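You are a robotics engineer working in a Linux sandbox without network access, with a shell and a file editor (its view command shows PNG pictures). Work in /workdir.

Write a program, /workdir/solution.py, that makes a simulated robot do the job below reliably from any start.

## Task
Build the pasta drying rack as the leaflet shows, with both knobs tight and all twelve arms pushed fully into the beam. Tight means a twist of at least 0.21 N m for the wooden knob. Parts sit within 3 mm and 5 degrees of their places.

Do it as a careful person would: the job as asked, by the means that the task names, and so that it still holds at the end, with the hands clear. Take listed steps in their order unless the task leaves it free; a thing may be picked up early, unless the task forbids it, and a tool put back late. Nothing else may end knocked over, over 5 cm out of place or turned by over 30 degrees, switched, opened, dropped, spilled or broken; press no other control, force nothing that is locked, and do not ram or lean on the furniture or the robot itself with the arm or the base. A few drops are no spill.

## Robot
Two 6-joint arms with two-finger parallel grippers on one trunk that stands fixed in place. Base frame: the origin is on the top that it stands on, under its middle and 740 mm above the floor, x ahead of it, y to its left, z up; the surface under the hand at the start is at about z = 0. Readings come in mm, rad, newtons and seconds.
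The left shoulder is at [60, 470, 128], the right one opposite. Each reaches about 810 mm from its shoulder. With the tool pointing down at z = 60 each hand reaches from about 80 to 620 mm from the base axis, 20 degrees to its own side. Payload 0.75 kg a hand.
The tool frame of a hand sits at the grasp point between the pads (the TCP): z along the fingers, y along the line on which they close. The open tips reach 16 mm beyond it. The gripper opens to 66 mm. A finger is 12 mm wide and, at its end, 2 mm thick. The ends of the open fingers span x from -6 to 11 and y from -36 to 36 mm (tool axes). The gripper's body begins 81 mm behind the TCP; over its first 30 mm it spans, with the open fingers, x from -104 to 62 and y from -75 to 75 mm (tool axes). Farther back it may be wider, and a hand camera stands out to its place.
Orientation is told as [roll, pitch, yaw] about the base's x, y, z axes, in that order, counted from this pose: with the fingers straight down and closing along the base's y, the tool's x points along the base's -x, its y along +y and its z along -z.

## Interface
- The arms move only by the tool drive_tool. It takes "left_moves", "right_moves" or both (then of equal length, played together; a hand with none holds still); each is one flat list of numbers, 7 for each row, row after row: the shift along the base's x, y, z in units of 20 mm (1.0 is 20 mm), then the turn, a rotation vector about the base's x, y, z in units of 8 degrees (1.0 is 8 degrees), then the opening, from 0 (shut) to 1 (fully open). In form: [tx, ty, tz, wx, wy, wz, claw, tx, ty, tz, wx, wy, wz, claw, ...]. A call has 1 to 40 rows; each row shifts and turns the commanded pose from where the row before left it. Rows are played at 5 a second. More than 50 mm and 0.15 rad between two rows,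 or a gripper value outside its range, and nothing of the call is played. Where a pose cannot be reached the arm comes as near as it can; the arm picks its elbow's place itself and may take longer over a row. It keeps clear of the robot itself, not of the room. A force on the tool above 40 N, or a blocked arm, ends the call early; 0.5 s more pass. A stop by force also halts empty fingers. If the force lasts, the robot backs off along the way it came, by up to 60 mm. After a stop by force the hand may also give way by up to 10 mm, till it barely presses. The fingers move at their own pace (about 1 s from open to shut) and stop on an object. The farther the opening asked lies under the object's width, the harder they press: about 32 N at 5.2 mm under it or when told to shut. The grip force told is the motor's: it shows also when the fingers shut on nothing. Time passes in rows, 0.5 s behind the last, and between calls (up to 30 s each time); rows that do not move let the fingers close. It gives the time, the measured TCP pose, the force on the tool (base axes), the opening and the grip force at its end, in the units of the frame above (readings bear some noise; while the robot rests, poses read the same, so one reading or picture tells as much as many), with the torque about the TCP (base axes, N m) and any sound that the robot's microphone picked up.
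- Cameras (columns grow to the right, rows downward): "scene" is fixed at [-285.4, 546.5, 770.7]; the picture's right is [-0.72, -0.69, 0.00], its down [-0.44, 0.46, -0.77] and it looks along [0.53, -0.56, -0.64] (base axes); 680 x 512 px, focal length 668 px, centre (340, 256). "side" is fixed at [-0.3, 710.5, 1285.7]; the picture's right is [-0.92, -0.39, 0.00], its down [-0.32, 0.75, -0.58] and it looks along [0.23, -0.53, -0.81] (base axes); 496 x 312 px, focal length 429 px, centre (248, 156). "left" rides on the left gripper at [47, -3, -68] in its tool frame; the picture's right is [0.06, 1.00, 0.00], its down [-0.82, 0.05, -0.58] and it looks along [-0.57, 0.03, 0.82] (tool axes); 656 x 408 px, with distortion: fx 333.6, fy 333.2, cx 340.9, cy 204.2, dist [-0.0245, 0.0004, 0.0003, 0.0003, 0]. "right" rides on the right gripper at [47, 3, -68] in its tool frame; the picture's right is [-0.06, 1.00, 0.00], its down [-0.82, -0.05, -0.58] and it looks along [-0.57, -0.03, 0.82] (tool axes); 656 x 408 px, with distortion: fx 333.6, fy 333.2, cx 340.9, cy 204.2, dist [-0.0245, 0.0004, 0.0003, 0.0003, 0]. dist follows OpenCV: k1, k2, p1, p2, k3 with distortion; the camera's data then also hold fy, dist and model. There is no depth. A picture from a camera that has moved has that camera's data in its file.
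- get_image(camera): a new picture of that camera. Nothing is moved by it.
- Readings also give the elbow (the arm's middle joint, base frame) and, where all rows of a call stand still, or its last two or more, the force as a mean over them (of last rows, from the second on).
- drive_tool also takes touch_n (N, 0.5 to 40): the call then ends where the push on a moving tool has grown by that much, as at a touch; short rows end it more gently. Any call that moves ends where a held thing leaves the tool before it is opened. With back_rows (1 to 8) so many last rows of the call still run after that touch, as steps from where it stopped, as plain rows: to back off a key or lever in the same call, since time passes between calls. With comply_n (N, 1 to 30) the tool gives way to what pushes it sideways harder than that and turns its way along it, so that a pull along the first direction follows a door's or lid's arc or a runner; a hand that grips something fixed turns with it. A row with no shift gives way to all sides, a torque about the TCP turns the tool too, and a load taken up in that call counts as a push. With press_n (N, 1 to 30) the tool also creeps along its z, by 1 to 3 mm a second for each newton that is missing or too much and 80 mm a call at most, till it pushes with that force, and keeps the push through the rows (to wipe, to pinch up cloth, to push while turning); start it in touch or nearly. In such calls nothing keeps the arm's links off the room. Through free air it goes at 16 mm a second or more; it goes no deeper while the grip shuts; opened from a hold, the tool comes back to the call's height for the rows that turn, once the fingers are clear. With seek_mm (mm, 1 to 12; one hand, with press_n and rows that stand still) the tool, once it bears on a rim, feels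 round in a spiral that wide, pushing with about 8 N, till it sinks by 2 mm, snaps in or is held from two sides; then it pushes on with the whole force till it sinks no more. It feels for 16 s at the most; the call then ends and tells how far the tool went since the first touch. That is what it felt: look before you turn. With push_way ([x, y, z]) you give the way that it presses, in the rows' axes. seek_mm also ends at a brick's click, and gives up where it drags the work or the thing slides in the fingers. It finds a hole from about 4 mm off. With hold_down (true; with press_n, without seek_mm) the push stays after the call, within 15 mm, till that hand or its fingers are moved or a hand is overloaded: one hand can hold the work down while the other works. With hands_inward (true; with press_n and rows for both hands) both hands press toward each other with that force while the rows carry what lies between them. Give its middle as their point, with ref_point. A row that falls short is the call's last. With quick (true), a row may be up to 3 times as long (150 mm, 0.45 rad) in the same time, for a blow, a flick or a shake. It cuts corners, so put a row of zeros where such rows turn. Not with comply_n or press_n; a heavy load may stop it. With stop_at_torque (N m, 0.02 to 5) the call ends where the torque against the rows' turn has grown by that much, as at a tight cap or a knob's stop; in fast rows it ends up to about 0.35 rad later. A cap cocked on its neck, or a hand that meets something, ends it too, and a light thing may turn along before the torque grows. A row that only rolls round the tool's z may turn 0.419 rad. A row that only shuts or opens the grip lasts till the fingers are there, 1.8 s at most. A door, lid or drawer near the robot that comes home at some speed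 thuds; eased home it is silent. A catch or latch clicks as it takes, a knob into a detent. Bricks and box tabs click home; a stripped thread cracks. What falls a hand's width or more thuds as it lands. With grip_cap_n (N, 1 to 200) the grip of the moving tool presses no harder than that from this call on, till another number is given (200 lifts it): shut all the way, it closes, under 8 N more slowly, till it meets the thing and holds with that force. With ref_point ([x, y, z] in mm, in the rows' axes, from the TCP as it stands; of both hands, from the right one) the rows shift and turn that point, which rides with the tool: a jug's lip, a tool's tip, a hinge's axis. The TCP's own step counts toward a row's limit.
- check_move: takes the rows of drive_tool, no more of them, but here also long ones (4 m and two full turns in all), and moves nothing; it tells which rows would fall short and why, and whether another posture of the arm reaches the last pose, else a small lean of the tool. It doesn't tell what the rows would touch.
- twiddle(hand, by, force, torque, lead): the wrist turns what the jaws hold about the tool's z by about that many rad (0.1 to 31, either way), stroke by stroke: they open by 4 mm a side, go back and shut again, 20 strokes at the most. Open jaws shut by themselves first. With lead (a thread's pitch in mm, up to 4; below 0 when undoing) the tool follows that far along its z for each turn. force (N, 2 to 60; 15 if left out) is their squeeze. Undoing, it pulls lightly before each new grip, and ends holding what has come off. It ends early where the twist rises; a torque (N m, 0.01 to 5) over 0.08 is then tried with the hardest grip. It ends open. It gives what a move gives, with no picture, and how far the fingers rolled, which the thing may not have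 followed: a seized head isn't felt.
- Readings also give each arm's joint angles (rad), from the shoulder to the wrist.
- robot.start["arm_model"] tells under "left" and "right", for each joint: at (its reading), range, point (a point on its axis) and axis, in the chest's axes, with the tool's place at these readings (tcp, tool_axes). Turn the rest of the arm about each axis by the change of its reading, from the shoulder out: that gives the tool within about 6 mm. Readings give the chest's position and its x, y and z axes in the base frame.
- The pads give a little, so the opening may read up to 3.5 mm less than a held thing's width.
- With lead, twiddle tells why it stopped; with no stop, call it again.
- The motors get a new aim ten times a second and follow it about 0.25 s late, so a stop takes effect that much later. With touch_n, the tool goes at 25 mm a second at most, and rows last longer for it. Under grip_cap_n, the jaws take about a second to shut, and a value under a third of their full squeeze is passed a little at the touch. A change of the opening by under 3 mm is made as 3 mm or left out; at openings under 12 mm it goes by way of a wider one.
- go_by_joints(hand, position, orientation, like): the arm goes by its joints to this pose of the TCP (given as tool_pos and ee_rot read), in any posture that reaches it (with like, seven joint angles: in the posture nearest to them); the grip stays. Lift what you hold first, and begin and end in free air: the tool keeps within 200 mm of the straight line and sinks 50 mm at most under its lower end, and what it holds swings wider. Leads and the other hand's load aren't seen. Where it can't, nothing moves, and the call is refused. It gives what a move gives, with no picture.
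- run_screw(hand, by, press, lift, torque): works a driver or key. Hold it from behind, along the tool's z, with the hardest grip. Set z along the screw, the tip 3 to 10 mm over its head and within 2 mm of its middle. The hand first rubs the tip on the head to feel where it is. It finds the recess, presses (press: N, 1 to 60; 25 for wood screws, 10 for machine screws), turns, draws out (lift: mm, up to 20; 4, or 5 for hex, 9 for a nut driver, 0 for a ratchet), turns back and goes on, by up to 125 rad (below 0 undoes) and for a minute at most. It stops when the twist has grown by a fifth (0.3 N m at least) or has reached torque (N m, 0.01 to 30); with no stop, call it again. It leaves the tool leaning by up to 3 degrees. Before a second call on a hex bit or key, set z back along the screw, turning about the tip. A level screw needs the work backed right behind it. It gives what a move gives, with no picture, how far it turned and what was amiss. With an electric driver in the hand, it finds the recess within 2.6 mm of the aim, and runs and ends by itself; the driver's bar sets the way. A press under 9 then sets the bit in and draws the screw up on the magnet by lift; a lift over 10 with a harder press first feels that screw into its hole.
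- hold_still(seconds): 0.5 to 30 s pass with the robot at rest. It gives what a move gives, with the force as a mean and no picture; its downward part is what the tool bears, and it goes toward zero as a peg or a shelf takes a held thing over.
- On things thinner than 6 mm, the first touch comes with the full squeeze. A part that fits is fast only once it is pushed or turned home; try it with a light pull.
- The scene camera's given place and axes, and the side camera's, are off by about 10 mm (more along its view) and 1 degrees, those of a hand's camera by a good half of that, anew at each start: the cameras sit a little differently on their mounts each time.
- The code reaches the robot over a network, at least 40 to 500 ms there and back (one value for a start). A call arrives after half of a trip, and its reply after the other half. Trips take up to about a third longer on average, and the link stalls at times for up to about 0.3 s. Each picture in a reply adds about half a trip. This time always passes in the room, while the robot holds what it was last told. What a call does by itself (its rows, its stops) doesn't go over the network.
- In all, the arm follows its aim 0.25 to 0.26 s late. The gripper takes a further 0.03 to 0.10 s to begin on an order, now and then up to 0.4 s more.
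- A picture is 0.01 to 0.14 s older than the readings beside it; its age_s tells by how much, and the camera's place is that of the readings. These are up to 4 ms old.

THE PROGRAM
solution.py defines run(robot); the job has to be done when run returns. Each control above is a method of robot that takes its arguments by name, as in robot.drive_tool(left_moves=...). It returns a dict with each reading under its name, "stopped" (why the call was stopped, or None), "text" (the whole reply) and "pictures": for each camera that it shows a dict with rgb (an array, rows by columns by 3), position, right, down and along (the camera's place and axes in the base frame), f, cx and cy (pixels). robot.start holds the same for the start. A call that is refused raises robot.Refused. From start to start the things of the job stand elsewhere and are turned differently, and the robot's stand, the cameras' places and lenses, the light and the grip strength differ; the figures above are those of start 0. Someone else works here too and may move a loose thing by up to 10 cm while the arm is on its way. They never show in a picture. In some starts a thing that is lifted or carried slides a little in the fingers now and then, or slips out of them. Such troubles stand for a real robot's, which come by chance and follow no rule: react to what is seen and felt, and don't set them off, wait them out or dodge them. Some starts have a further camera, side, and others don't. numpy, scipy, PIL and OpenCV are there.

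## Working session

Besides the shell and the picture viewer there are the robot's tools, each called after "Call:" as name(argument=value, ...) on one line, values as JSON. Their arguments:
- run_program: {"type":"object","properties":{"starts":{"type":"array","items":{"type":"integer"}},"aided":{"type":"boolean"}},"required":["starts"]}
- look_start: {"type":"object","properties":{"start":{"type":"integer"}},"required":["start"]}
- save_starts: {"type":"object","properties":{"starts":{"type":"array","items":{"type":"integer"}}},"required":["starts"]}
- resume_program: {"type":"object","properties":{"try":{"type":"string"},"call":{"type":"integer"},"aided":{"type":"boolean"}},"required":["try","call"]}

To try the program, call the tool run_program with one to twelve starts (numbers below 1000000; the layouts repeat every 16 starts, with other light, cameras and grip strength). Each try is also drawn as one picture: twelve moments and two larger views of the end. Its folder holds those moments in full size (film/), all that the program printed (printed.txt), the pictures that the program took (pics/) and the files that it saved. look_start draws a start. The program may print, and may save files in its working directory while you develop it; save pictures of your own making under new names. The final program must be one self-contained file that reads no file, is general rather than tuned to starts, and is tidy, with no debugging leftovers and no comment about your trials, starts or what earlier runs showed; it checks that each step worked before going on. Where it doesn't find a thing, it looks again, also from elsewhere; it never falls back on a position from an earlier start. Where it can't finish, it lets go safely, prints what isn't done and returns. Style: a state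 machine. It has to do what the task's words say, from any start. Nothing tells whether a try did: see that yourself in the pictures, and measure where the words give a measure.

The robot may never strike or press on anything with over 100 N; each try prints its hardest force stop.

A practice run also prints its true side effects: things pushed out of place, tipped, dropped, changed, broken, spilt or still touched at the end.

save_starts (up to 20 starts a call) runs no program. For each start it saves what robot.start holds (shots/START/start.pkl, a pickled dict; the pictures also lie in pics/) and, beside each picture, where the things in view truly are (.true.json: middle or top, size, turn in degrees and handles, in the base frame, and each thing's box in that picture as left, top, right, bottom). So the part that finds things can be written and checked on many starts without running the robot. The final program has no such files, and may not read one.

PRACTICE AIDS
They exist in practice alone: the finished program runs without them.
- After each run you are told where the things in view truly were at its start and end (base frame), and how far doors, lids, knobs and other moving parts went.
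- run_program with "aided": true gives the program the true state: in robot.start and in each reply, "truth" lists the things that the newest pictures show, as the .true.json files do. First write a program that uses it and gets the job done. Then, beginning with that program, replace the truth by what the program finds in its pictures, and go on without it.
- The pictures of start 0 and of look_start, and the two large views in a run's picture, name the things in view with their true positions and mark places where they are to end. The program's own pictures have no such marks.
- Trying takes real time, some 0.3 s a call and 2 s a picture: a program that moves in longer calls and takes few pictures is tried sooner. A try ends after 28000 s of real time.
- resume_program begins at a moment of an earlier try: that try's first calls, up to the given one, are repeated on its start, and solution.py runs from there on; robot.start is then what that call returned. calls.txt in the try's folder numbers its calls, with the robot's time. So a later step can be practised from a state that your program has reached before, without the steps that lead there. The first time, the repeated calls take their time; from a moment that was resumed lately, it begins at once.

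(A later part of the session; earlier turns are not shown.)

View /workdir/tmp/m0.png

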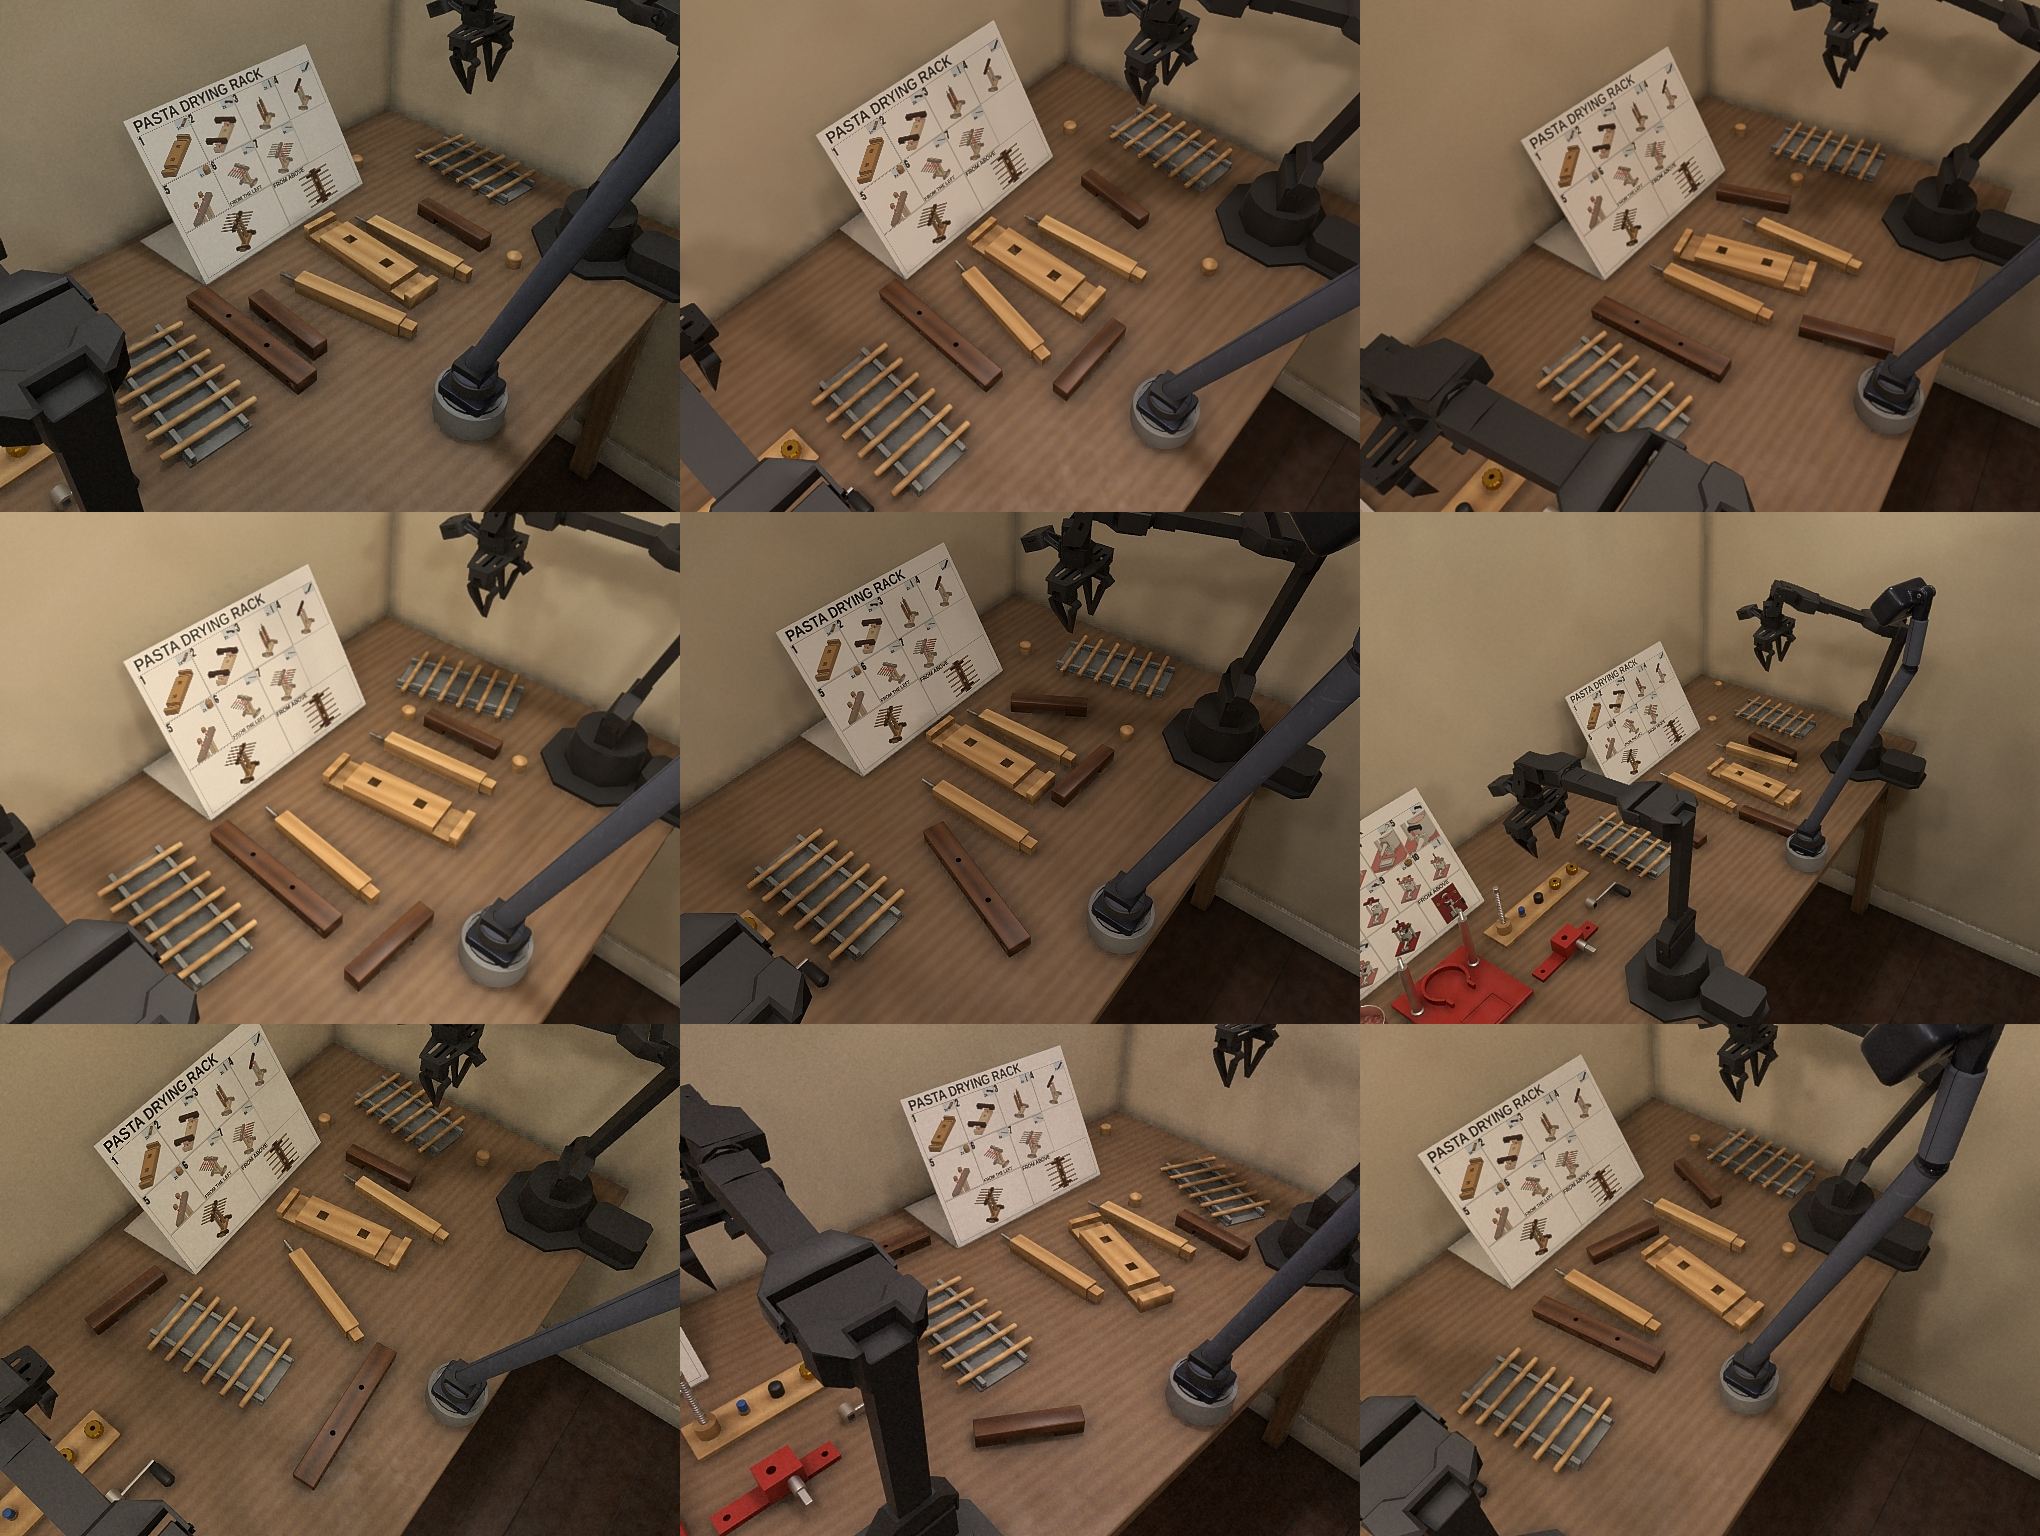

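View /workdir/tmp/m1.png

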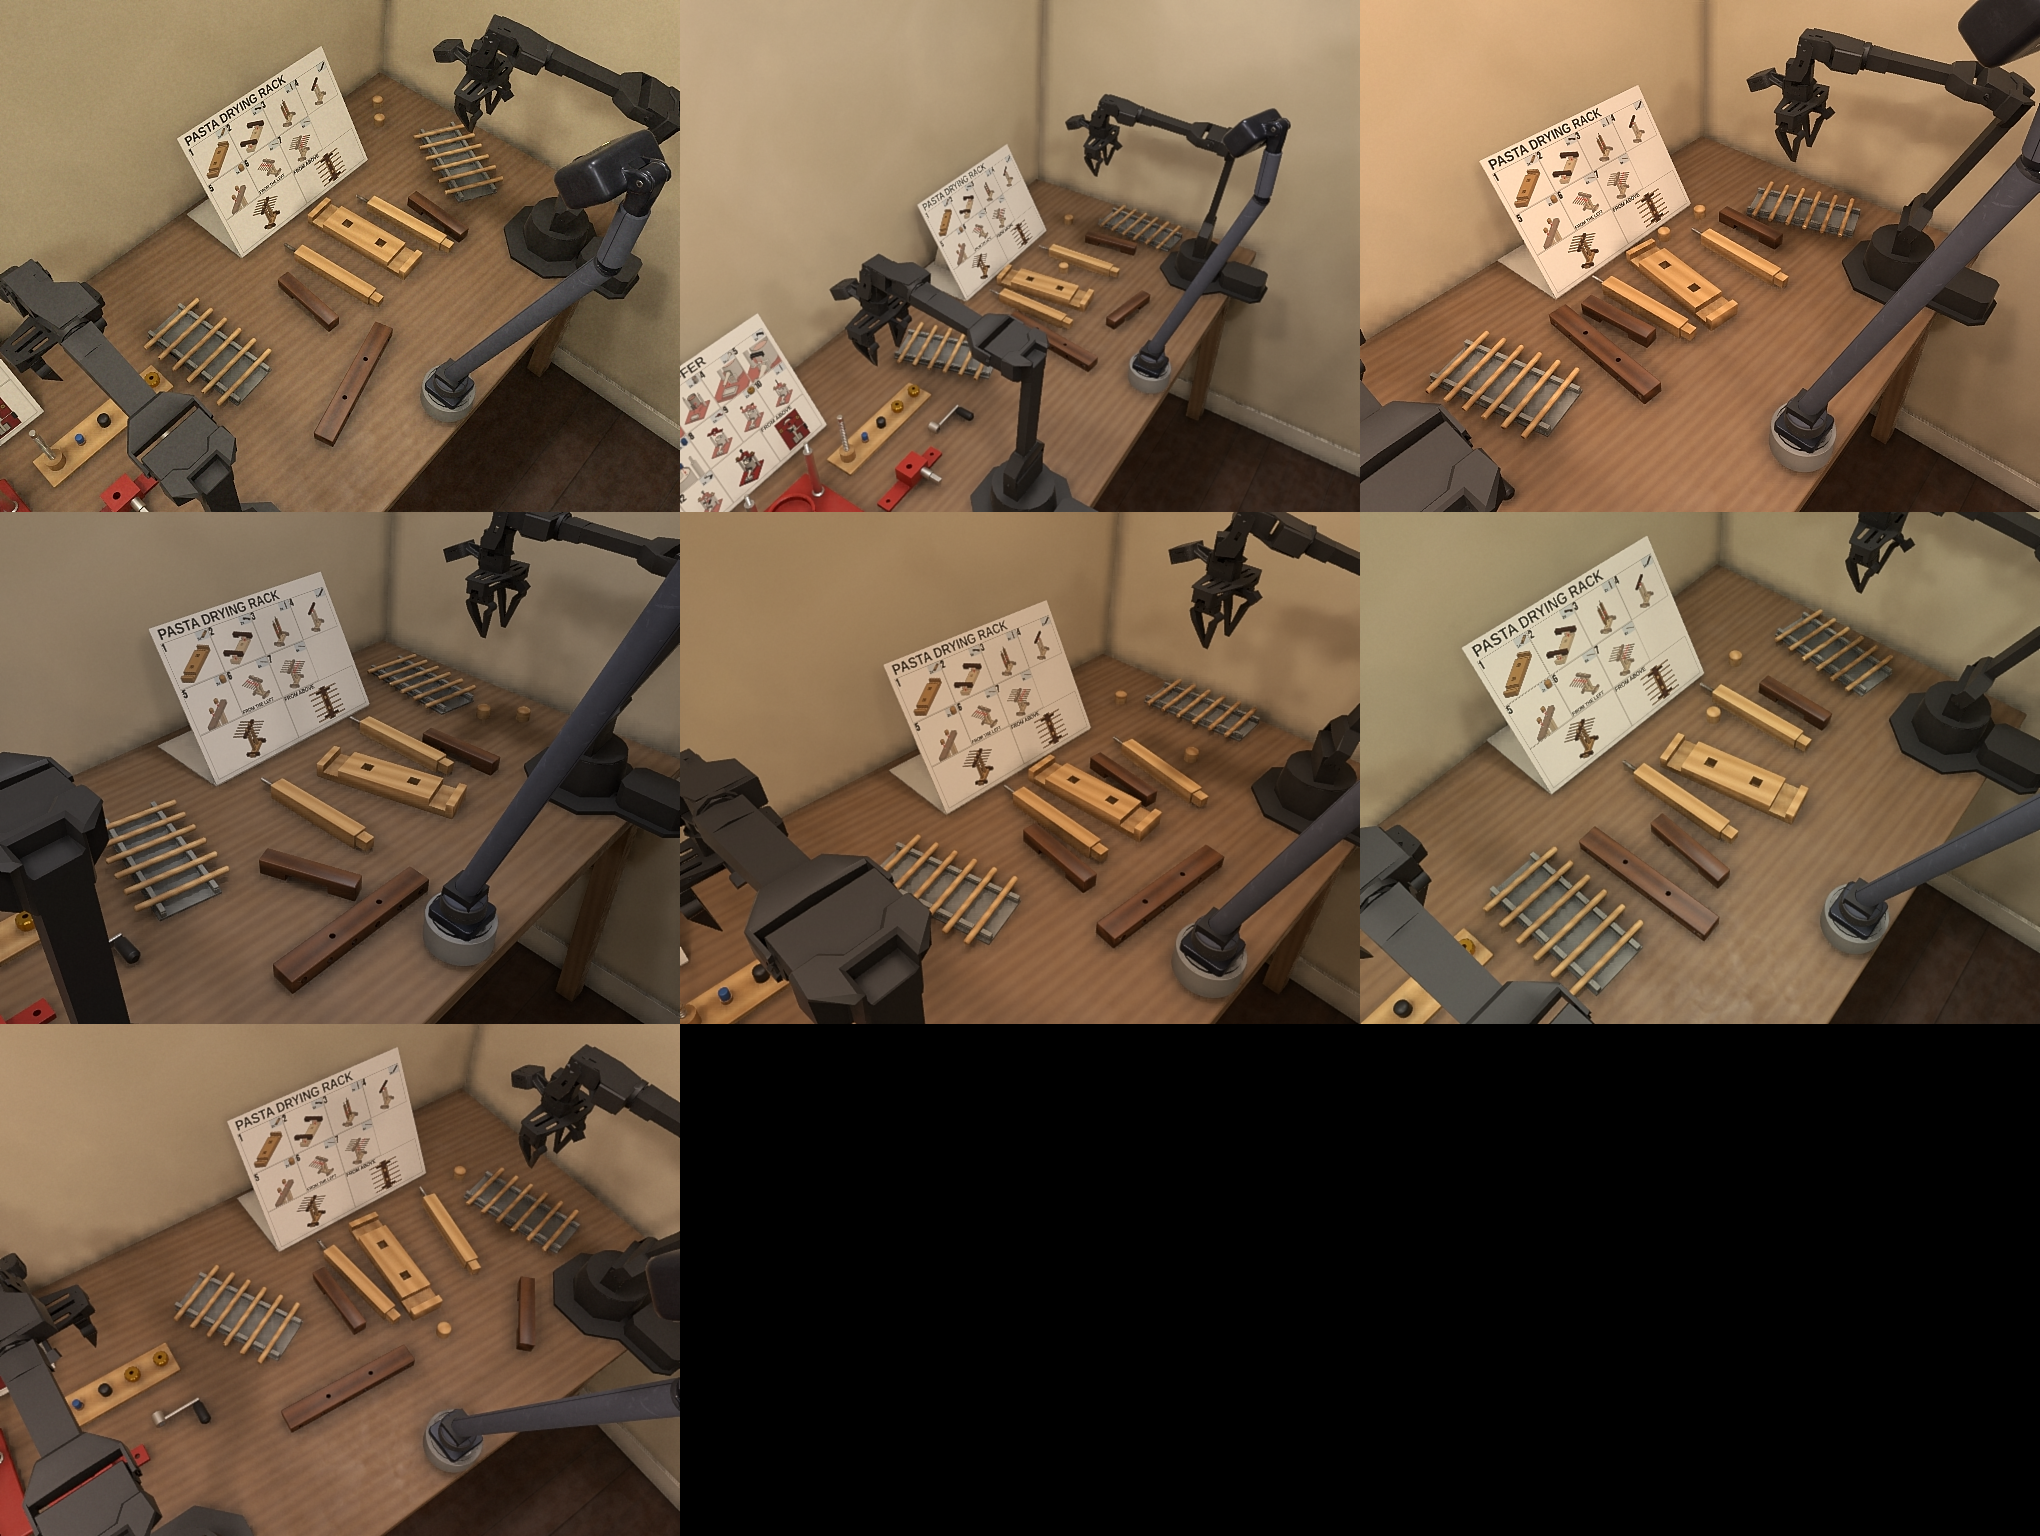

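```bash
mkdir -p /workdir/dev && cd /workdir && cat > dev/kin.py <<'EOF'
import numpy as np
from scipy.spatial.transform import Rotation as Rot

def rx(a):
    c, s = np.cos(a), np.sin(a); return np.array([[1, 0, 0], [0, c, -s], [0, s, c]])
def ry(a):
    c, s = np.cos(a), np.sin(a); return np.array([[c, 0, s], [0, 1, 0], [-s, 0, c]])
def rz(a):
    c, s = np.cos(a), np.sin(a); return np.array([[c, -s, 0], [s, c, 0], [0, 0, 1]])
def pose(R=None, p=(0, 0, 0)):
    T = np.eye(4)
    if R is not None: T[:3, :3] = R
    T[:3, 3] = p
    return T
def inv(T):
    return pose(T[:3, :3].T, -T[:3, :3].T @ T[:3, 3])
def rvec(R): return Rot.from_matrix(R).as_rotvec()
def rmat(v): return Rot.from_rotvec(v).as_matrix()
DOWN = np.diag([-1., 1, -1])
SH = {'left': np.array([60, 470, 128.]), 'right': np.array([60, -470, 128.])}
SG = {'left': np.array([-1, 1, 1, -1, 1, -1.]), 'right': np.ones(6)}
def joints(r, h):
    return np.array(r[h + '_joint angles'])[[0, 1, 3, 4, 5, 6]] * SG[h]
def read_pose(r, h):
    return pose(Rot.from_euler('xyz', r[h + '_ee_rot']).as_matrix() @ DOWN, r[h + '_tool_pos'])
def fk(h, q):
    R = rz(q[0]) @ ry(q[1]); p = SH[h] + R @ [59.55, 0, 300]
    R = R @ ry(q[2] - np.pi / 2); p = p + R @ [300, 0, 0]
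    R = R @ rx(q[3]) @ ry(q[4]) @ rx(q[5])
    return pose(R @ ry(np.pi / 2), p + R @ [199.7, 0, 0])
def ik(h, T):
    w = T[:3, 3] - 199.7 * T[:3, 2] - SH[h]
    q0 = np.arctan2(w[1], w[0]); r = np.hypot(w[0], w[1]); d = np.hypot(r, w[2])
    a, b = np.hypot(59.55, 300), 300.; off = np.arctan2(59.55, 300)
    c = (d * d - a * a - b * b) / (2 * a * b)
    if abs(c) > 1: return []
    e = np.arccos(c)
    q1 = np.arctan2(r, w[2]) - np.arctan2(b * np.sin(e), a + b * np.cos(e)) - off
    q2 = e + off
    M = (rz(q0) @ ry(q1 + q2 - np.pi / 2)).T @ T[:3, :3] @ ry(-np.pi / 2)
    out = []
    for s in (1, -1):
        q4 = s * np.arccos(np.clip(M[0, 0], -1, 1))
        q3 = np.arctan2(s * M[1, 0], -s * M[2, 0]); q5 = np.arctan2(s * M[0, 1], s * M[0, 2])
        out.append(np.array([q0, q1, q2, q3, q4, q5]))
    return out
LO = np.array([-3.054, -1.815, .035, -3.054, -1.832, -3.054]); HI = np.array([3.054, 1.2217, 3.106, 3.054, 2.199, 3.054])
EOF
cat > dev/e1.py <<'EOF'
import pickle, time
class Rec:
    def __init__(s, robot):
        s.robot = robot; s.log = []; s.last = robot.start
        s.add('start', {}, robot.start, 0)
    def add(s, n, kw, r, dt):
        e = {k: v for k, v in r.items() if k != 'pictures'}
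        e['pictures'] = {c: dict(p) for c, p in r.get('pictures', {}).items()}
        s.log.append((n, kw, e, dt))
    def call(s, n, **kw):
        t = time.time()
        r = getattr(s.robot, n)(**kw)
        s.add(n, kw, r, time.time() - t)
        if 'left_tool_pos' in r: s.last = r
        return r
    def save(s):
        pickle.dump(s.log, open('log.pkl', 'wb'))

def run(robot):
    R = Rec(robot)
    cmd = {h: read_pose(robot.start, h) for h in SH}
    def show(tag, h):
        r = R.last
        T = read_pose(r, h)
        print(tag, r['clock'], 'err', np.round(T[:3, 3] - cmd[h][:3, 3], 1), np.round(np.degrees(rvec(T[:3, :3] @ cmd[h][:3, :3].T)), 2), 'F', r[h + '_ft_force'], r[h + '_torque'], r['stopped'], list(r['pictures']), round(R.log[-1][3], 2))
    def go(h, T, claw=1, step=25):
        d = T[:3, 3] - cmd[h][:3, 3]; w = rvec(T[:3, :3] @ cmd[h][:3, :3].T)
        n = int(max(1, np.ceil(np.linalg.norm(d) / step), np.ceil(np.linalg.norm(w) / .12)))
        row = list(d / n / 20) + list(np.degrees(w) / n / 8) + [claw]
        R.call('drive_tool', **{h + '_moves': [float(v) for v in row] * n})
        cmd[h] = T.copy()
        show('go', h)
    try:
        h = 'right'
        go(h, cmd[h]); print(R.last['text'])
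        go(h, cmd[h])
        for d in ([0, 0, 30], [0, 0, 0], [0, 0, -30], [0, 0, 0], [30, 0, 0], [-30, 0, 0], [0, 30, 0], [0, -30, 0]):
            print(d); go(h, pose(None, d) @ cmd[h])
        for d in [[0, 1, 0]] * 8 + [[0, 0, 1]] * 8:
            print(d); go(h, pose(None, d) @ cmd[h])
        r = R.call('get_image', camera='right'); print(r['text'], r.keys(), R.log[-1][3])
        go(h, pose(DOWN, [250, -200, 200])); R.call('get_image', camera='right')
        go(h, pose(ry(.4) @ DOWN, [250, -170, 150])); R.call('get_image', camera='right')
        go(h, pose(ry(-.4) @ DOWN, [420, -130, 240])); R.call('get_image', camera='right')
        go(h, pose(ry(-.6) @ DOWN, [500, -200, 230])); R.call('get_image', camera='right')
        go(h, pose(ry(-.6) @ DOWN, [500, -60, 230])); R.call('get_image', camera='right')
        go(h, pose(ry(-.6) @ DOWN, [470, -60, 150])); R.call('get_image', camera='right')
        go(h, pose(ry(-.6) @ DOWN, [470, -200, 150])); R.call('get_image', camera='right')
        go(h, pose(DOWN, [200, -150, 100])); R.call('get_image', camera='right')
        go(h, cmd[h], .45); R.call('get_image', camera='right')
        go(h, cmd[h], .15); R.call('get_image', camera='right')
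        go(h, cmd[h], 0); R.call('get_image', camera='right')
        r = R.call('check_move', right_moves=[20, 0, 0, 0, 0, 0, 1]); print(r)
        R.call('get_image', camera='scene')
        print(R.log[-1][2].get('truth'))
    finally:
        R.save()
EOF
cat dev/kin.py dev/e1.py > solution.py
cd dev; python3 -c "
from kin import *
import pickle
for s in range(4):
  d=pickle.load(open(f'../shots/{s}/start.pkl','rb'))
  for h in SH:
    q=joints(d,h);T=read_pose(d,h);F=fk(h,q)
    print(np.round(F[:3,3]-T[:3,3],2),np.round(rvec(F[:3,:3]@T[:3,:3].T),4),np.round(ik(h,T)[0]-q,4))
"
```

```text
[-0.28 -0.07  0.19] [0.     0.0004 0.0001] [ 0.0002  0.0007 -0.0001 -0.     -0.0009  0.0003]
[-0.   -0.3  -0.09] [-0.0005  0.0003 -0.0001] [ 0.0007 -0.0002 -0.0001  0.0005 -0.      0.0007]
[-0.02  0.08 -0.01] [-0.0011  0.0004 -0.0005] [-0.0009 -0.0002  0.0002  0.001  -0.0004 -0.0013]
[-0.51  0.12 -0.49] [-0.0016  0.0038  0.0003] [-0.001  -0.0011 -0.0007 -0.0003 -0.0023 -0.0008]
[ 0.03 -0.23 -0.02] [-0.      0.0004 -0.001 ] [ 0.0007 -0.0004  0.0003  0.     -0.0004 -0.0003]
[-0.08 -0.24 -0.06] [ 0.0004 -0.0002 -0.    ] [ 0.0012  0.0007 -0.0008 -0.0004  0.0004  0.0011]
[ 0.37 -0.11  0.02] [-0.001  -0.0006 -0.0009] [-0.0002 -0.0008  0.001   0.001   0.0004 -0.0011]
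[-0.04  0.09  0.08] [ 0.0007  0.0004 -0.0009] [ 0.0002 -0.0002  0.0004 -0.0008 -0.0007 -0.0007]
```

Call:
run_program(starts=[0], aided=true)

```text
start 0: the program ran to its end; ended at 41 s after 51 calls; force stops 0; side effects: none; picture: runs/002_start0/film.png
truly, at the start (base frame, mm): rack base middle [322.0, -143.0, 15.0], turned 87.0 degrees; cross foot middle [303.0, 68.0, 15.0], turned -2.0 degrees; rack post middle [274.0, -33.0, 15.0], turned -79.0 degrees; cross foot middle [272.0, -328.0, 15.0], turned -5.0 degrees; rack post middle [293.0, -223.0, 15.0], turned -88.0 degrees; rack beam middle [328.0, 127.0, 13.0], turned -90.0 degrees; drying arm middle [228.0, 275.0, 19.0], turned -95.0 degrees; drying arm middle [268.0, 272.0, 19.0], turned -95.0 degrees; drying arm middle [307.0, 269.0, 19.0], turned -95.0 degrees; drying arm middle [347.0, 265.0, 19.0], turned -95.0 degrees; drying arm middle [387.0, 262.0, 19.0], turned -95.0 degrees; drying arm middle [427.0, 258.0, 19.0], turned -95.0 degrees; drying arm middle [266.0, -516.0, 19.0], turned -96.0 degrees; drying arm middle [306.0, -520.0, 19.0], turned -96.0 degrees; drying arm middle [346.0, -523.0, 19.0], turned -96.0 degrees; drying arm middle [385.0, -527.0, 19.0], turned -96.0 degrees
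truly, at the end (base frame, mm): rack base middle [322.0, -143.0, 15.0], turned 87.0 degrees; cross foot middle [303.0, 68.0, 15.0], turned -2.0 degrees; rack post middle [274.0, -33.0, 15.0], turned -79.0 degrees; cross foot middle [272.0, -328.0, 15.0], turned -5.0 degrees; rack post middle [293.0, -223.0, 15.0], turned -88.0 degrees; rack beam middle [328.0, 127.0, 13.0], turned -90.0 degrees; drying arm middle [228.0, 275.0, 19.0], turned -95.0 degrees; drying arm middle [268.0, 272.0, 19.0], turned -95.0 degrees; drying arm middle [307.0, 269.0, 19.0], turned -95.0 degrees; drying arm middle [347.0, 265.0, 19.0], turned -95.0 degrees; drying arm middle [387.0, 262.0, 19.0], turned -95.0 degrees; drying arm middle [427.0, 258.0, 19.0], turned -95.0 degrees; drying arm middle [266.0, -516.0, 19.0], turned -96.0 degrees; drying arm middle [306.0, -520.0, 19.0], turned -96.0 degrees; drying arm middle [346.0, -523.0, 19.0], turned -96.0 degrees; drying arm middle [385.0, -527.0, 19.0], turned -96.0 degrees
 {'name': 'drying arm', 'centre': [346.0, -523.0, 19.0], 'size': [150.0, 10.0, 10.0], 'yaw': -96.0, 'tilt': 0, 'foot_top_z': [14.0, 24.0]}, {'name': 'drying arm', 'centre': [385.0, -527.0, 19.0], 'size': [150.0, 10.0, 10.0], 'yaw': -96.0, 'tilt': 0, 'foot_top_z': [14.0, 24.0]}], 'pictures': {}}
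[{'name': 'rack base', 'centre': [322.0, -143.0, 15.0], 'size': [70.0, 270.0, 30.0], 'yaw': 87.0, 'tilt': 0, 'foot_top_z': [0.0, 30.0]}, {'name': 'cross foot', 'centre': [303.0, 68.0, 15.0], 'size': [160.0, 30.0, 30.0], 'yaw': -2.0, 'tilt': 0, 'foot_top_z': [0.0, 30.0]}, {'name': 'rack post', 'centre': [274.0, -33.0, 15.0], 'size': [30.0, 30.0, 262.0], 'yaw': -79.0, 'tilt': 90, 'foot_top_z': [0.0, 30.0]}, {'name': 'cross foot', 'centre': [272.0, -328.0, 15.0], 'size': [160.0, 30.0, 30.0], 'yaw': -5.0, 'tilt': 0, 'foot_top_z': [0.0, 30.0]}, {'name': 'rack post', 'centre': [293.0, -223.0, 15.0], 'size': [30.0, 30.0, 262.0], 'yaw': -88.0, 'tilt': 90, 'foot_top_z': [0.0, 30.0]}, {'name': 'rack beam', 'centre': [328.0, 127.0, 13.0], 'size': [40.0, 270.0, 26.0], 'yaw': -90.0, 'tilt': 0, 'foot_top_z': [0.0, 26.0]}, {'name': 'drying arm', 'centre': [228.0, 275.0, 19.0], 'size': [150.0, 10.0, 10.0], 'yaw': -95.0, 'tilt': 0, 'foot_top_z': [14.0, 24.0]}, {'name': 'drying arm', 'centre': [268.0, 272.0, 19.0], 'size': [150.0, 10.0, 10.0], 'yaw': -95.0, 'tilt': 0, 'foot_top_z': [14.0, 24.0]}, {'name': 'drying arm', 'centre': [307.0, 269.0, 19.0], 'size': [150.0, 10.0, 10.0], 'yaw': -95.0, 'tilt': 0, 'foot_top_z': [14.0, 24.0]}, {'name': 'drying arm', 'centre': [347.0, 265.0, 19.0], 'size': [150.0, 10.0, 10.0], 'yaw': -95.0, 'tilt': 0, 'foot_top_z': [14.0, 24.0]}, {'name': 'drying arm', 'centre': [387.0, 262.0, 19.0], 'size': [150.0, 10.0, 10.0], 'yaw': -95.0, 'tilt': 0, 'foot_top_z': [14.0, 24.0]}, {'name': 'drying arm', 'centre': [427.0, 258.0, 19.0], 'size': [150.0, 10.0, 10.0], 'yaw': -95.0, 'tilt': 0, 'foot_top_z': [14.0, 24.0]}, {'name': 'drying arm', 'centre': [266.0, -516.0, 19.0], 'size': [150.0, 10.0, 10.0], 'yaw': -96.0, 'tilt': 0, 'foot_top_z': [14.0, 24.0]}, {'name': 'drying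 arm', 'centre': [306.0, -520.0, 19.0], 'size': [150.0, 10.0, 10.0], 'yaw': -96.0, 'tilt': 0, 'foot_top_z': [14.0, 24.0]}, {'name': 'drying arm', 'centre': [346.0, -523.0, 19.0], 'size': [150.0, 10.0, 10.0], 'yaw': -96.0, 'tilt': 0, 'foot_top_z': [14.0, 24.0]}, {'name': 'drying arm', 'centre': [385.0, -527.0, 19.0], 'size': [150.0, 10.0, 10.0], 'yaw': -96.0, 'tilt': 0, 'foot_top_z': [14.0, 24.0]}]
```

```bash
cd /workdir; ls runs/002_start0 runs/002_start0/pics | head -60; cut -c1-260 runs/002_start0/printed.txt | head -120; head -5 runs/002_start0/calls.txt | cut -c1-200
```

```text
runs/002_start0:
calls.txt
film
film.png
log.pkl
pics
printed.txt
solution.py

runs/002_start0/pics:
000_left.json
000_left.png
000_right.json
000_right.png
000_scene.json
000_scene.png
000_side.json
000_side.png
030_right.json
030_right.png
033_right.json
033_right.png
035_right.json
035_right.png
037_right.json
037_right.png
040_right.json
040_right.png
042_right.json
042_right.png
044_right.json
044_right.png
047_right.json
047_right.png
049_right.json
049_right.png
051_right.json
051_right.png
054_right.json
054_right.png
056_right.json
056_right.png
058_scene.json
058_scene.png
go 0.8 err [0. 0. 0.] [0. 0. 0.] F [-2.5, 0.4, -2.2] [0.04, -0.1, 0.01] None [] 0.5
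clock: 0.8
left_tool_pos: [395.8, 469.8, 235.8]
left_ee_rot: [0.002, 0.014, 0.0]
left_ft_force: [-5.8, -0.1, -2.8]
left_mean force: [-4.22, 0.07, -3.0]
left_torque: [0.0, -0.3, 0.02]
left_finger_gap: 66.1
left_gripper_force: 0.0
left_joint angles: [0.002, -0.07, 0.0, 1.627, -0.002, 1.599, 0.002]
left_elbow: [98.8, 470.1, 430.9]
right_tool_pos: [339.8, -458.9, 240.6]
right_ee_rot: [-0.002, 0.012, 0.0]
right_ft_force: [-2.5, 0.4, -2.2]
right_mean force: [-2.09, 0.07, -1.34]
right_torque: [0.04, -0.1, 0.01]
right_finger_gap: 66.1
right_gripper_force: 0.1
right_joint angles: [0.04, -0.253, 0.0, 1.801, -0.002, 1.606, 0.04]
right_elbow: [42.0, -471.0, 433.1]
right joints allow a turn about the tool's z of: [2.967, -2.967]
chest position: [-0.0, -0.1, 127.9]
chest axes: [[1.0, 0.0, 0.0], [0.0, 1.0, 0.0], [0.0, 0.0, 1.0]]
go 1.5 err [0. 0. 0.] [0. 0. 0.] F [-3.5, -0.1, -1.9] [0.05, -0.09, -0.01] None [] 0.48
[0, 0, 30]
go 2.5 err [-1.3 -0.3 -1.5] [0. 0. 0.] F [-8.0, 0.4, -7.2] [0.06, -0.3, 0.0] None [] 0.61
[0, 0, 0]
go 3.2 err [-1.3 -0.3 -1.2] [-0.    0.11  0.  ] F [-8.6, 0.4, -6.9] [0.05, -0.31, 0.03] None [] 0.45
[0, 0, -30]
go 4.2 err [ 0.6 -0.1  2.3] [-0.    0.11  0.  ] F [5.7, 0.5, 6.1] [0.03, 0.26, 0.01] None [] 0.55
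[0, 0, 0]
go 4.9 err [ 0.5 -0.1  1.8] [-0.    0.11  0.  ] F [5.4, -0.6, 5.2] [0.0, 0.32, 0.0] None [] 0.45
[30, 0, 0]
go 5.9 err [-3.  -0.6 -2.5] [-0.    0.52  0.  ] F [-8.6, 0.4, -4.2] [-0.01, 0.29, -0.03] None [] 1.85
[-30, 0, 0]
go 6.9 err [ 3.  -1.5 -1.7] [-0.   0.4  0. ] F [9.2, 0.5, 5.9] [0.02, 0.27, -0.01] None [] 0.68
[0, 30, 0]
go 7.8 err [-0.4 -1.6 -2.2] [-0.17  0.52  0.  ] F [-3.3, -0.3, -5.3] [0.03, -0.15, 0.01] None [] 0.56
[0, -30, 0]
go 8.8 err [ 2.3  0.  -1.6] [ 0.    0.4  -0.11] F [10.0, 0.9, 4.0] [0.01, 0.03, -0.02] None [] 0.57
[0, 1, 0]
go 9.5 err [ 2.2 -1.  -1.6] [ 0.    0.4  -0.11] F [7.7, 0.5, 2.0] [0.0, -0.13, -0.01] None [] 0.42
[0, 1, 0]
go 10.3 err [ 1.8 -1.3 -1.5] [ 0.    0.4  -0.11] F [8.4, -0.1, 1.9] [0.03, -0.13, 0.04] None [] 0.42
[0, 1, 0]
go 11.0 err [ 1.8 -1.7 -1.6] [ 0.    0.4  -0.11] F [8.7, -0.9, 5.4] [0.03, 0.2, 0.01] None [] 0.43
[0, 1, 0]
go 11.8 err [ 1.6 -1.4 -1.7] [-0.06  0.4  -0.11] F [7.1, -1.1, 3.6] [0.03, 0.2, 0.01] None [] 0.57
[0, 1, 0]
go 12.5 err [ 1.6 -0.9 -1.8] [-0.06  0.4  -0.11] F [5.2, -0.3, 0.2] [-0.02, -0.06, 0.02] None [] 0.43
[0, 1, 0]
go 13.3 err [ 1.3 -1.2 -1.7] [-0.06  0.4  -0.11] F [3.3, -0.4, -0.2] [0.06, -0.11, 0.03] None [] 0.43
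[0, 1, 0]
go 14.1 err [ 1.3 -1.5 -1.7] [-0.06  0.4  -0.11] F [2.9, -1.3, -0.2] [0.01, -0.06, 0.05] None [] 0.44
[0, 1, 0]
go 14.8 err [ 1.1 -1.4 -1.6] [-0.06  0.4  -0.11] F [4.3, 0.4, 2.2] [-0.02, 0.18, 0.02] None [] 0.44
[0, 0, 1]
go 15.6 err [ 1.1 -0.4 -2.5] [-0.06  0.4  -0.11] F [-1.0, 0.3, -4.1] [0.05, -0.29, -0.01] None [] 0.44
[0, 0, 1]
go 16.3 err [ 0.3 -0.6 -3.5] [-0.11  0.63 -0.11] F [0.1, 0.1, -5.0] [0.04, -0.35, 0.0] None [] 0.44
[0, 0, 1]
go 17.1 err [ 0.2 -0.6 -3.1] [-0.11  0.63 -0.11] F [-2.0, 0.0, -7.3] [0.04, -0.34, 0.03] None [] 0.56
[0, 0, 1]
go 17.9 err [ 0.1 -0.5 -3. ] [-0.11  0.63 -0.11] F [-2.6, -0.5, -7.0] [0.02, -0.32, 0.01] None [] 0.48
[0, 0, 1]
go 18.6 err [-0.4 -0.5 -3.3] [-0.11  0.74 -0.11] F [-1.1, 0.2, -7.1] [0.07, -0.33, 0.02] None [] 0.48
[0, 0, 1]
go 19.4 err [ 0.3 -0.6 -3.7] [-0.11  0.63 -0.11] F [-2.2, -0.1, -6.0] [0.01, -0.27, -0.01] None [] 0.48
[0, 0, 1]
go 20.1 err [ 0.5 -0.6 -3.3] [-0.11  0.52 -0.11] F [-2.8, -0.2, -6.3] [0.05, -0.34, 0.0] None [] 0.49
[0, 0, 1]
go 20.9 err [ 0.5 -0.5 -3.5] [-0.11  0.52 -0.11] F [-3.3, -0.3, -6.7] [0.04, -0.34, 0.03] None [] 0.48
taken dict_keys(['stopped', 'text', 'taken', 'truth', 'pictures']) 0.4950120449066162
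go 23.7 err [-1.9 -4.7 -2.9] [-0.97  0.4   0.12] F [-5.3, -7.4, -2.2] [-0.18, 0.25, -0.02] None [] 1.7
go 25.2 err [-2.  -5.  -0.1] [-0.85 -0.51 -0.16] F [-7.2, -7.7, -3.6] [0.13, -0.32, -0.05] None [] 0.8
go 27.4 err [-4.5 -5.3 -5.3] [-1.01  0.63 -0.13] F [-8.9, -10.0, -4.0] [-0.13, 0.3, -0.1] None [] 1.22
go 29.1 err [ -0.8   1.3 -13.5] [-1.1   0.97 -0.1 ] F [12.6, 12.0, 3.5] [-0.07, 0.21, -0.14] None [] 0.89
go 30.9 err [-1.6  1.7 -8.2] [-0.71  0.17  0.2 ] F [-12.6, -17.4, -7.2] [0.26, -0.07, 0.11] None [] 0.99
go 32.3 err [ -0.5  -0.2 -16.7] [-1.81  0.84 -0.13] F [12.1, 16.6, 1.3] [-0.1, 0.21, -0.13] None [] 0.79
go 34.2 err [-0.9 -1.1 -9. ] [-1.28  0.45 -0.18] F [10.1, 10.9, -1.1] [-0.25, 0.07, -0.11] None [] 1.02
go 37.2 err [ 0.2  0.6 -5.4] [-1.03 -0.92  0.28] F [3.9, 8.5, -1.1] [0.26, -0.21, 0.03] None [] 1.77
go 38.5 err [-0.9 -0.6 -5.9] [-1.32 -0.57 -0.01] F [4.2, 10.2, 0.0] [-0.09, 0.02, 0.0] None [] 0.65
go 39.5 err [-2.2 -0.3 -5.9] [-1.09 -0.23  0.11] F [4.2, 9.1, 0.2] [-0.22, 0.0, 0.02] None [] 0.55
go 40.6 err [-2.1 -0.4 -6.5] [-0.97 -0.29  0.11] F [3.0, 10.2, 0.4] [-0.24, 0.22, -0.03] None [] 0.57
{'stopped': None, 'text': 'right hand would fall short: row 1 (row 1: the arm is stretched; short by 52.0 mm and 0.0 rad; no clear posture reaches the last pose from here; it does with the tool turned by [0.367, -0.367, 0.0] rad about the base axes)', 'right h
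[{'name': 'rack base', 'centre': [322.0, -143.0, 15.0], 'size': [70.0, 270.0, 30.0], 'yaw': 87.0, 'tilt': 0, 'foot_top_z': [0.0, 30.0]}, {'name': 'cross foot', 'centre': [303.0, 68.0, 15.0], 'size': [160.0, 30.0, 30.0], 'yaw': -2.0, 'tilt': 0, 'foot_top_z': [0
1 0.8 s drive_tool
2 1.5 s drive_tool
3 2.5 s drive_tool
4 3.2 s drive_tool
5 4.2 s drive_tool
```

```bash
cd /workdir; cat > dev/mont.py <<'EOF'
import sys,glob
from PIL import Image, ImageDraw
def mont(files,out,cols=3,scale=1.0,rot=False):
    ims=[Image.open(f).convert('RGB') if isinstance(f,str) else Image.fromarray(f) for f in files]
    if rot: ims=[i.rotate(180) for i in ims]
    ims=[i.resize((int(i.width*scale),int(i.height*scale)),Image.LANCZOS) for i in ims]
    w=max(i.width for i in ims);h=max(i.height for i in ims)
    W=Image.new('RGB',(w*min(cols,len(ims)),h*((len(ims)+cols-1)//cols)))
    for k,i in enumerate(ims):
        if isinstance(files[k],str): ImageDraw.Draw(i).text((3,3),files[k].split('/')[-1],fill=(255,255,0))
        W.paste(i,((k%cols)*w,(k//cols)*h))
    W.save(out)
if __name__=='__main__':
    mont(sys.argv[4:],sys.argv[1],int(sys.argv[2]),abs(float(sys.argv[3])),float(sys.argv[3])<0)
EOF
python3 dev/mont.py tmp/a.png 3 -1 $(ls runs/002_start0/pics/0[3-5]*_right.png); python3 -c "
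import pickle
L=pickle.load(open('runs/002_start0/log.pkl','rb'))
for n,kw,e,dt in L:
    if n=='get_image': print(round(dt,2),{c:{k:v for k,v in p.items() if k in('position','age_s')} for c,p in e['pictures'].items()})
"; tail -22 runs/002_start0/calls.txt | tr '\n' ';'
```

```text
0.5 {'right': {'position': array([ 294.4, -447.9,  314.9]), 'age_s': 0.035}}
0.62 {'right': {'position': array([ 201.3, -199.8,  266.2]), 'age_s': 0.029}}
0.47 {'right': {'position': array([ 230.3, -170. ,  231.5]), 'age_s': 0.029}}
0.49 {'right': {'position': array([ 345.8, -131. ,  280.5]), 'age_s': 0.035}}
0.53 {'right': {'position': array([ 422.1, -194.7,  248. ]), 'age_s': 0.035}}
0.46 {'right': {'position': array([421. , -54.8, 252.8]), 'age_s': 0.033}}
0.5 {'right': {'position': array([391.8, -55.6, 164.3]), 'age_s': 0.033}}
0.62 {'right': {'position': array([ 391.6, -197.1,  171.6]), 'age_s': 0.041}}
0.49 {'right': {'position': array([ 151.9, -145.2,  162.5]), 'age_s': 0.034}}
0.45 {'right': {'position': array([ 151.1, -145.8,  162.6]), 'age_s': 0.022}}
0.52 {'right': {'position': array([ 150.2, -145.6,  162.7]), 'age_s': 0.034}}
0.49 {'right': {'position': array([ 150.2, -145.8,  162.2]), 'age_s': 0.046}}
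0.52 {'scene': {'position': array([-285.4,  546.5,  770.7]), 'age_s': 0.041}}
30 25.2 s drive_tool;31 25.2 s get_image;32 27.4 s drive_tool;33 27.5 s get_image;34 29.1 s drive_tool;35 29.1 s get_image;36 30.9 s drive_tool;37 31.0 s get_image;38 32.3 s drive_tool;39 32.4 s get_image;40 34.2 s drive_tool;41 34.2 s get_image;42 37.2 s drive_tool;43 37.3 s get_image;44 38.5 s drive_tool;45 38.5 s get_image;46 39.5 s drive_tool;47 39.6 s get_image;48 40.6 s drive_tool;49 40.6 s get_image;50 40.7 s check_move;51 40.8 s get_image;
```

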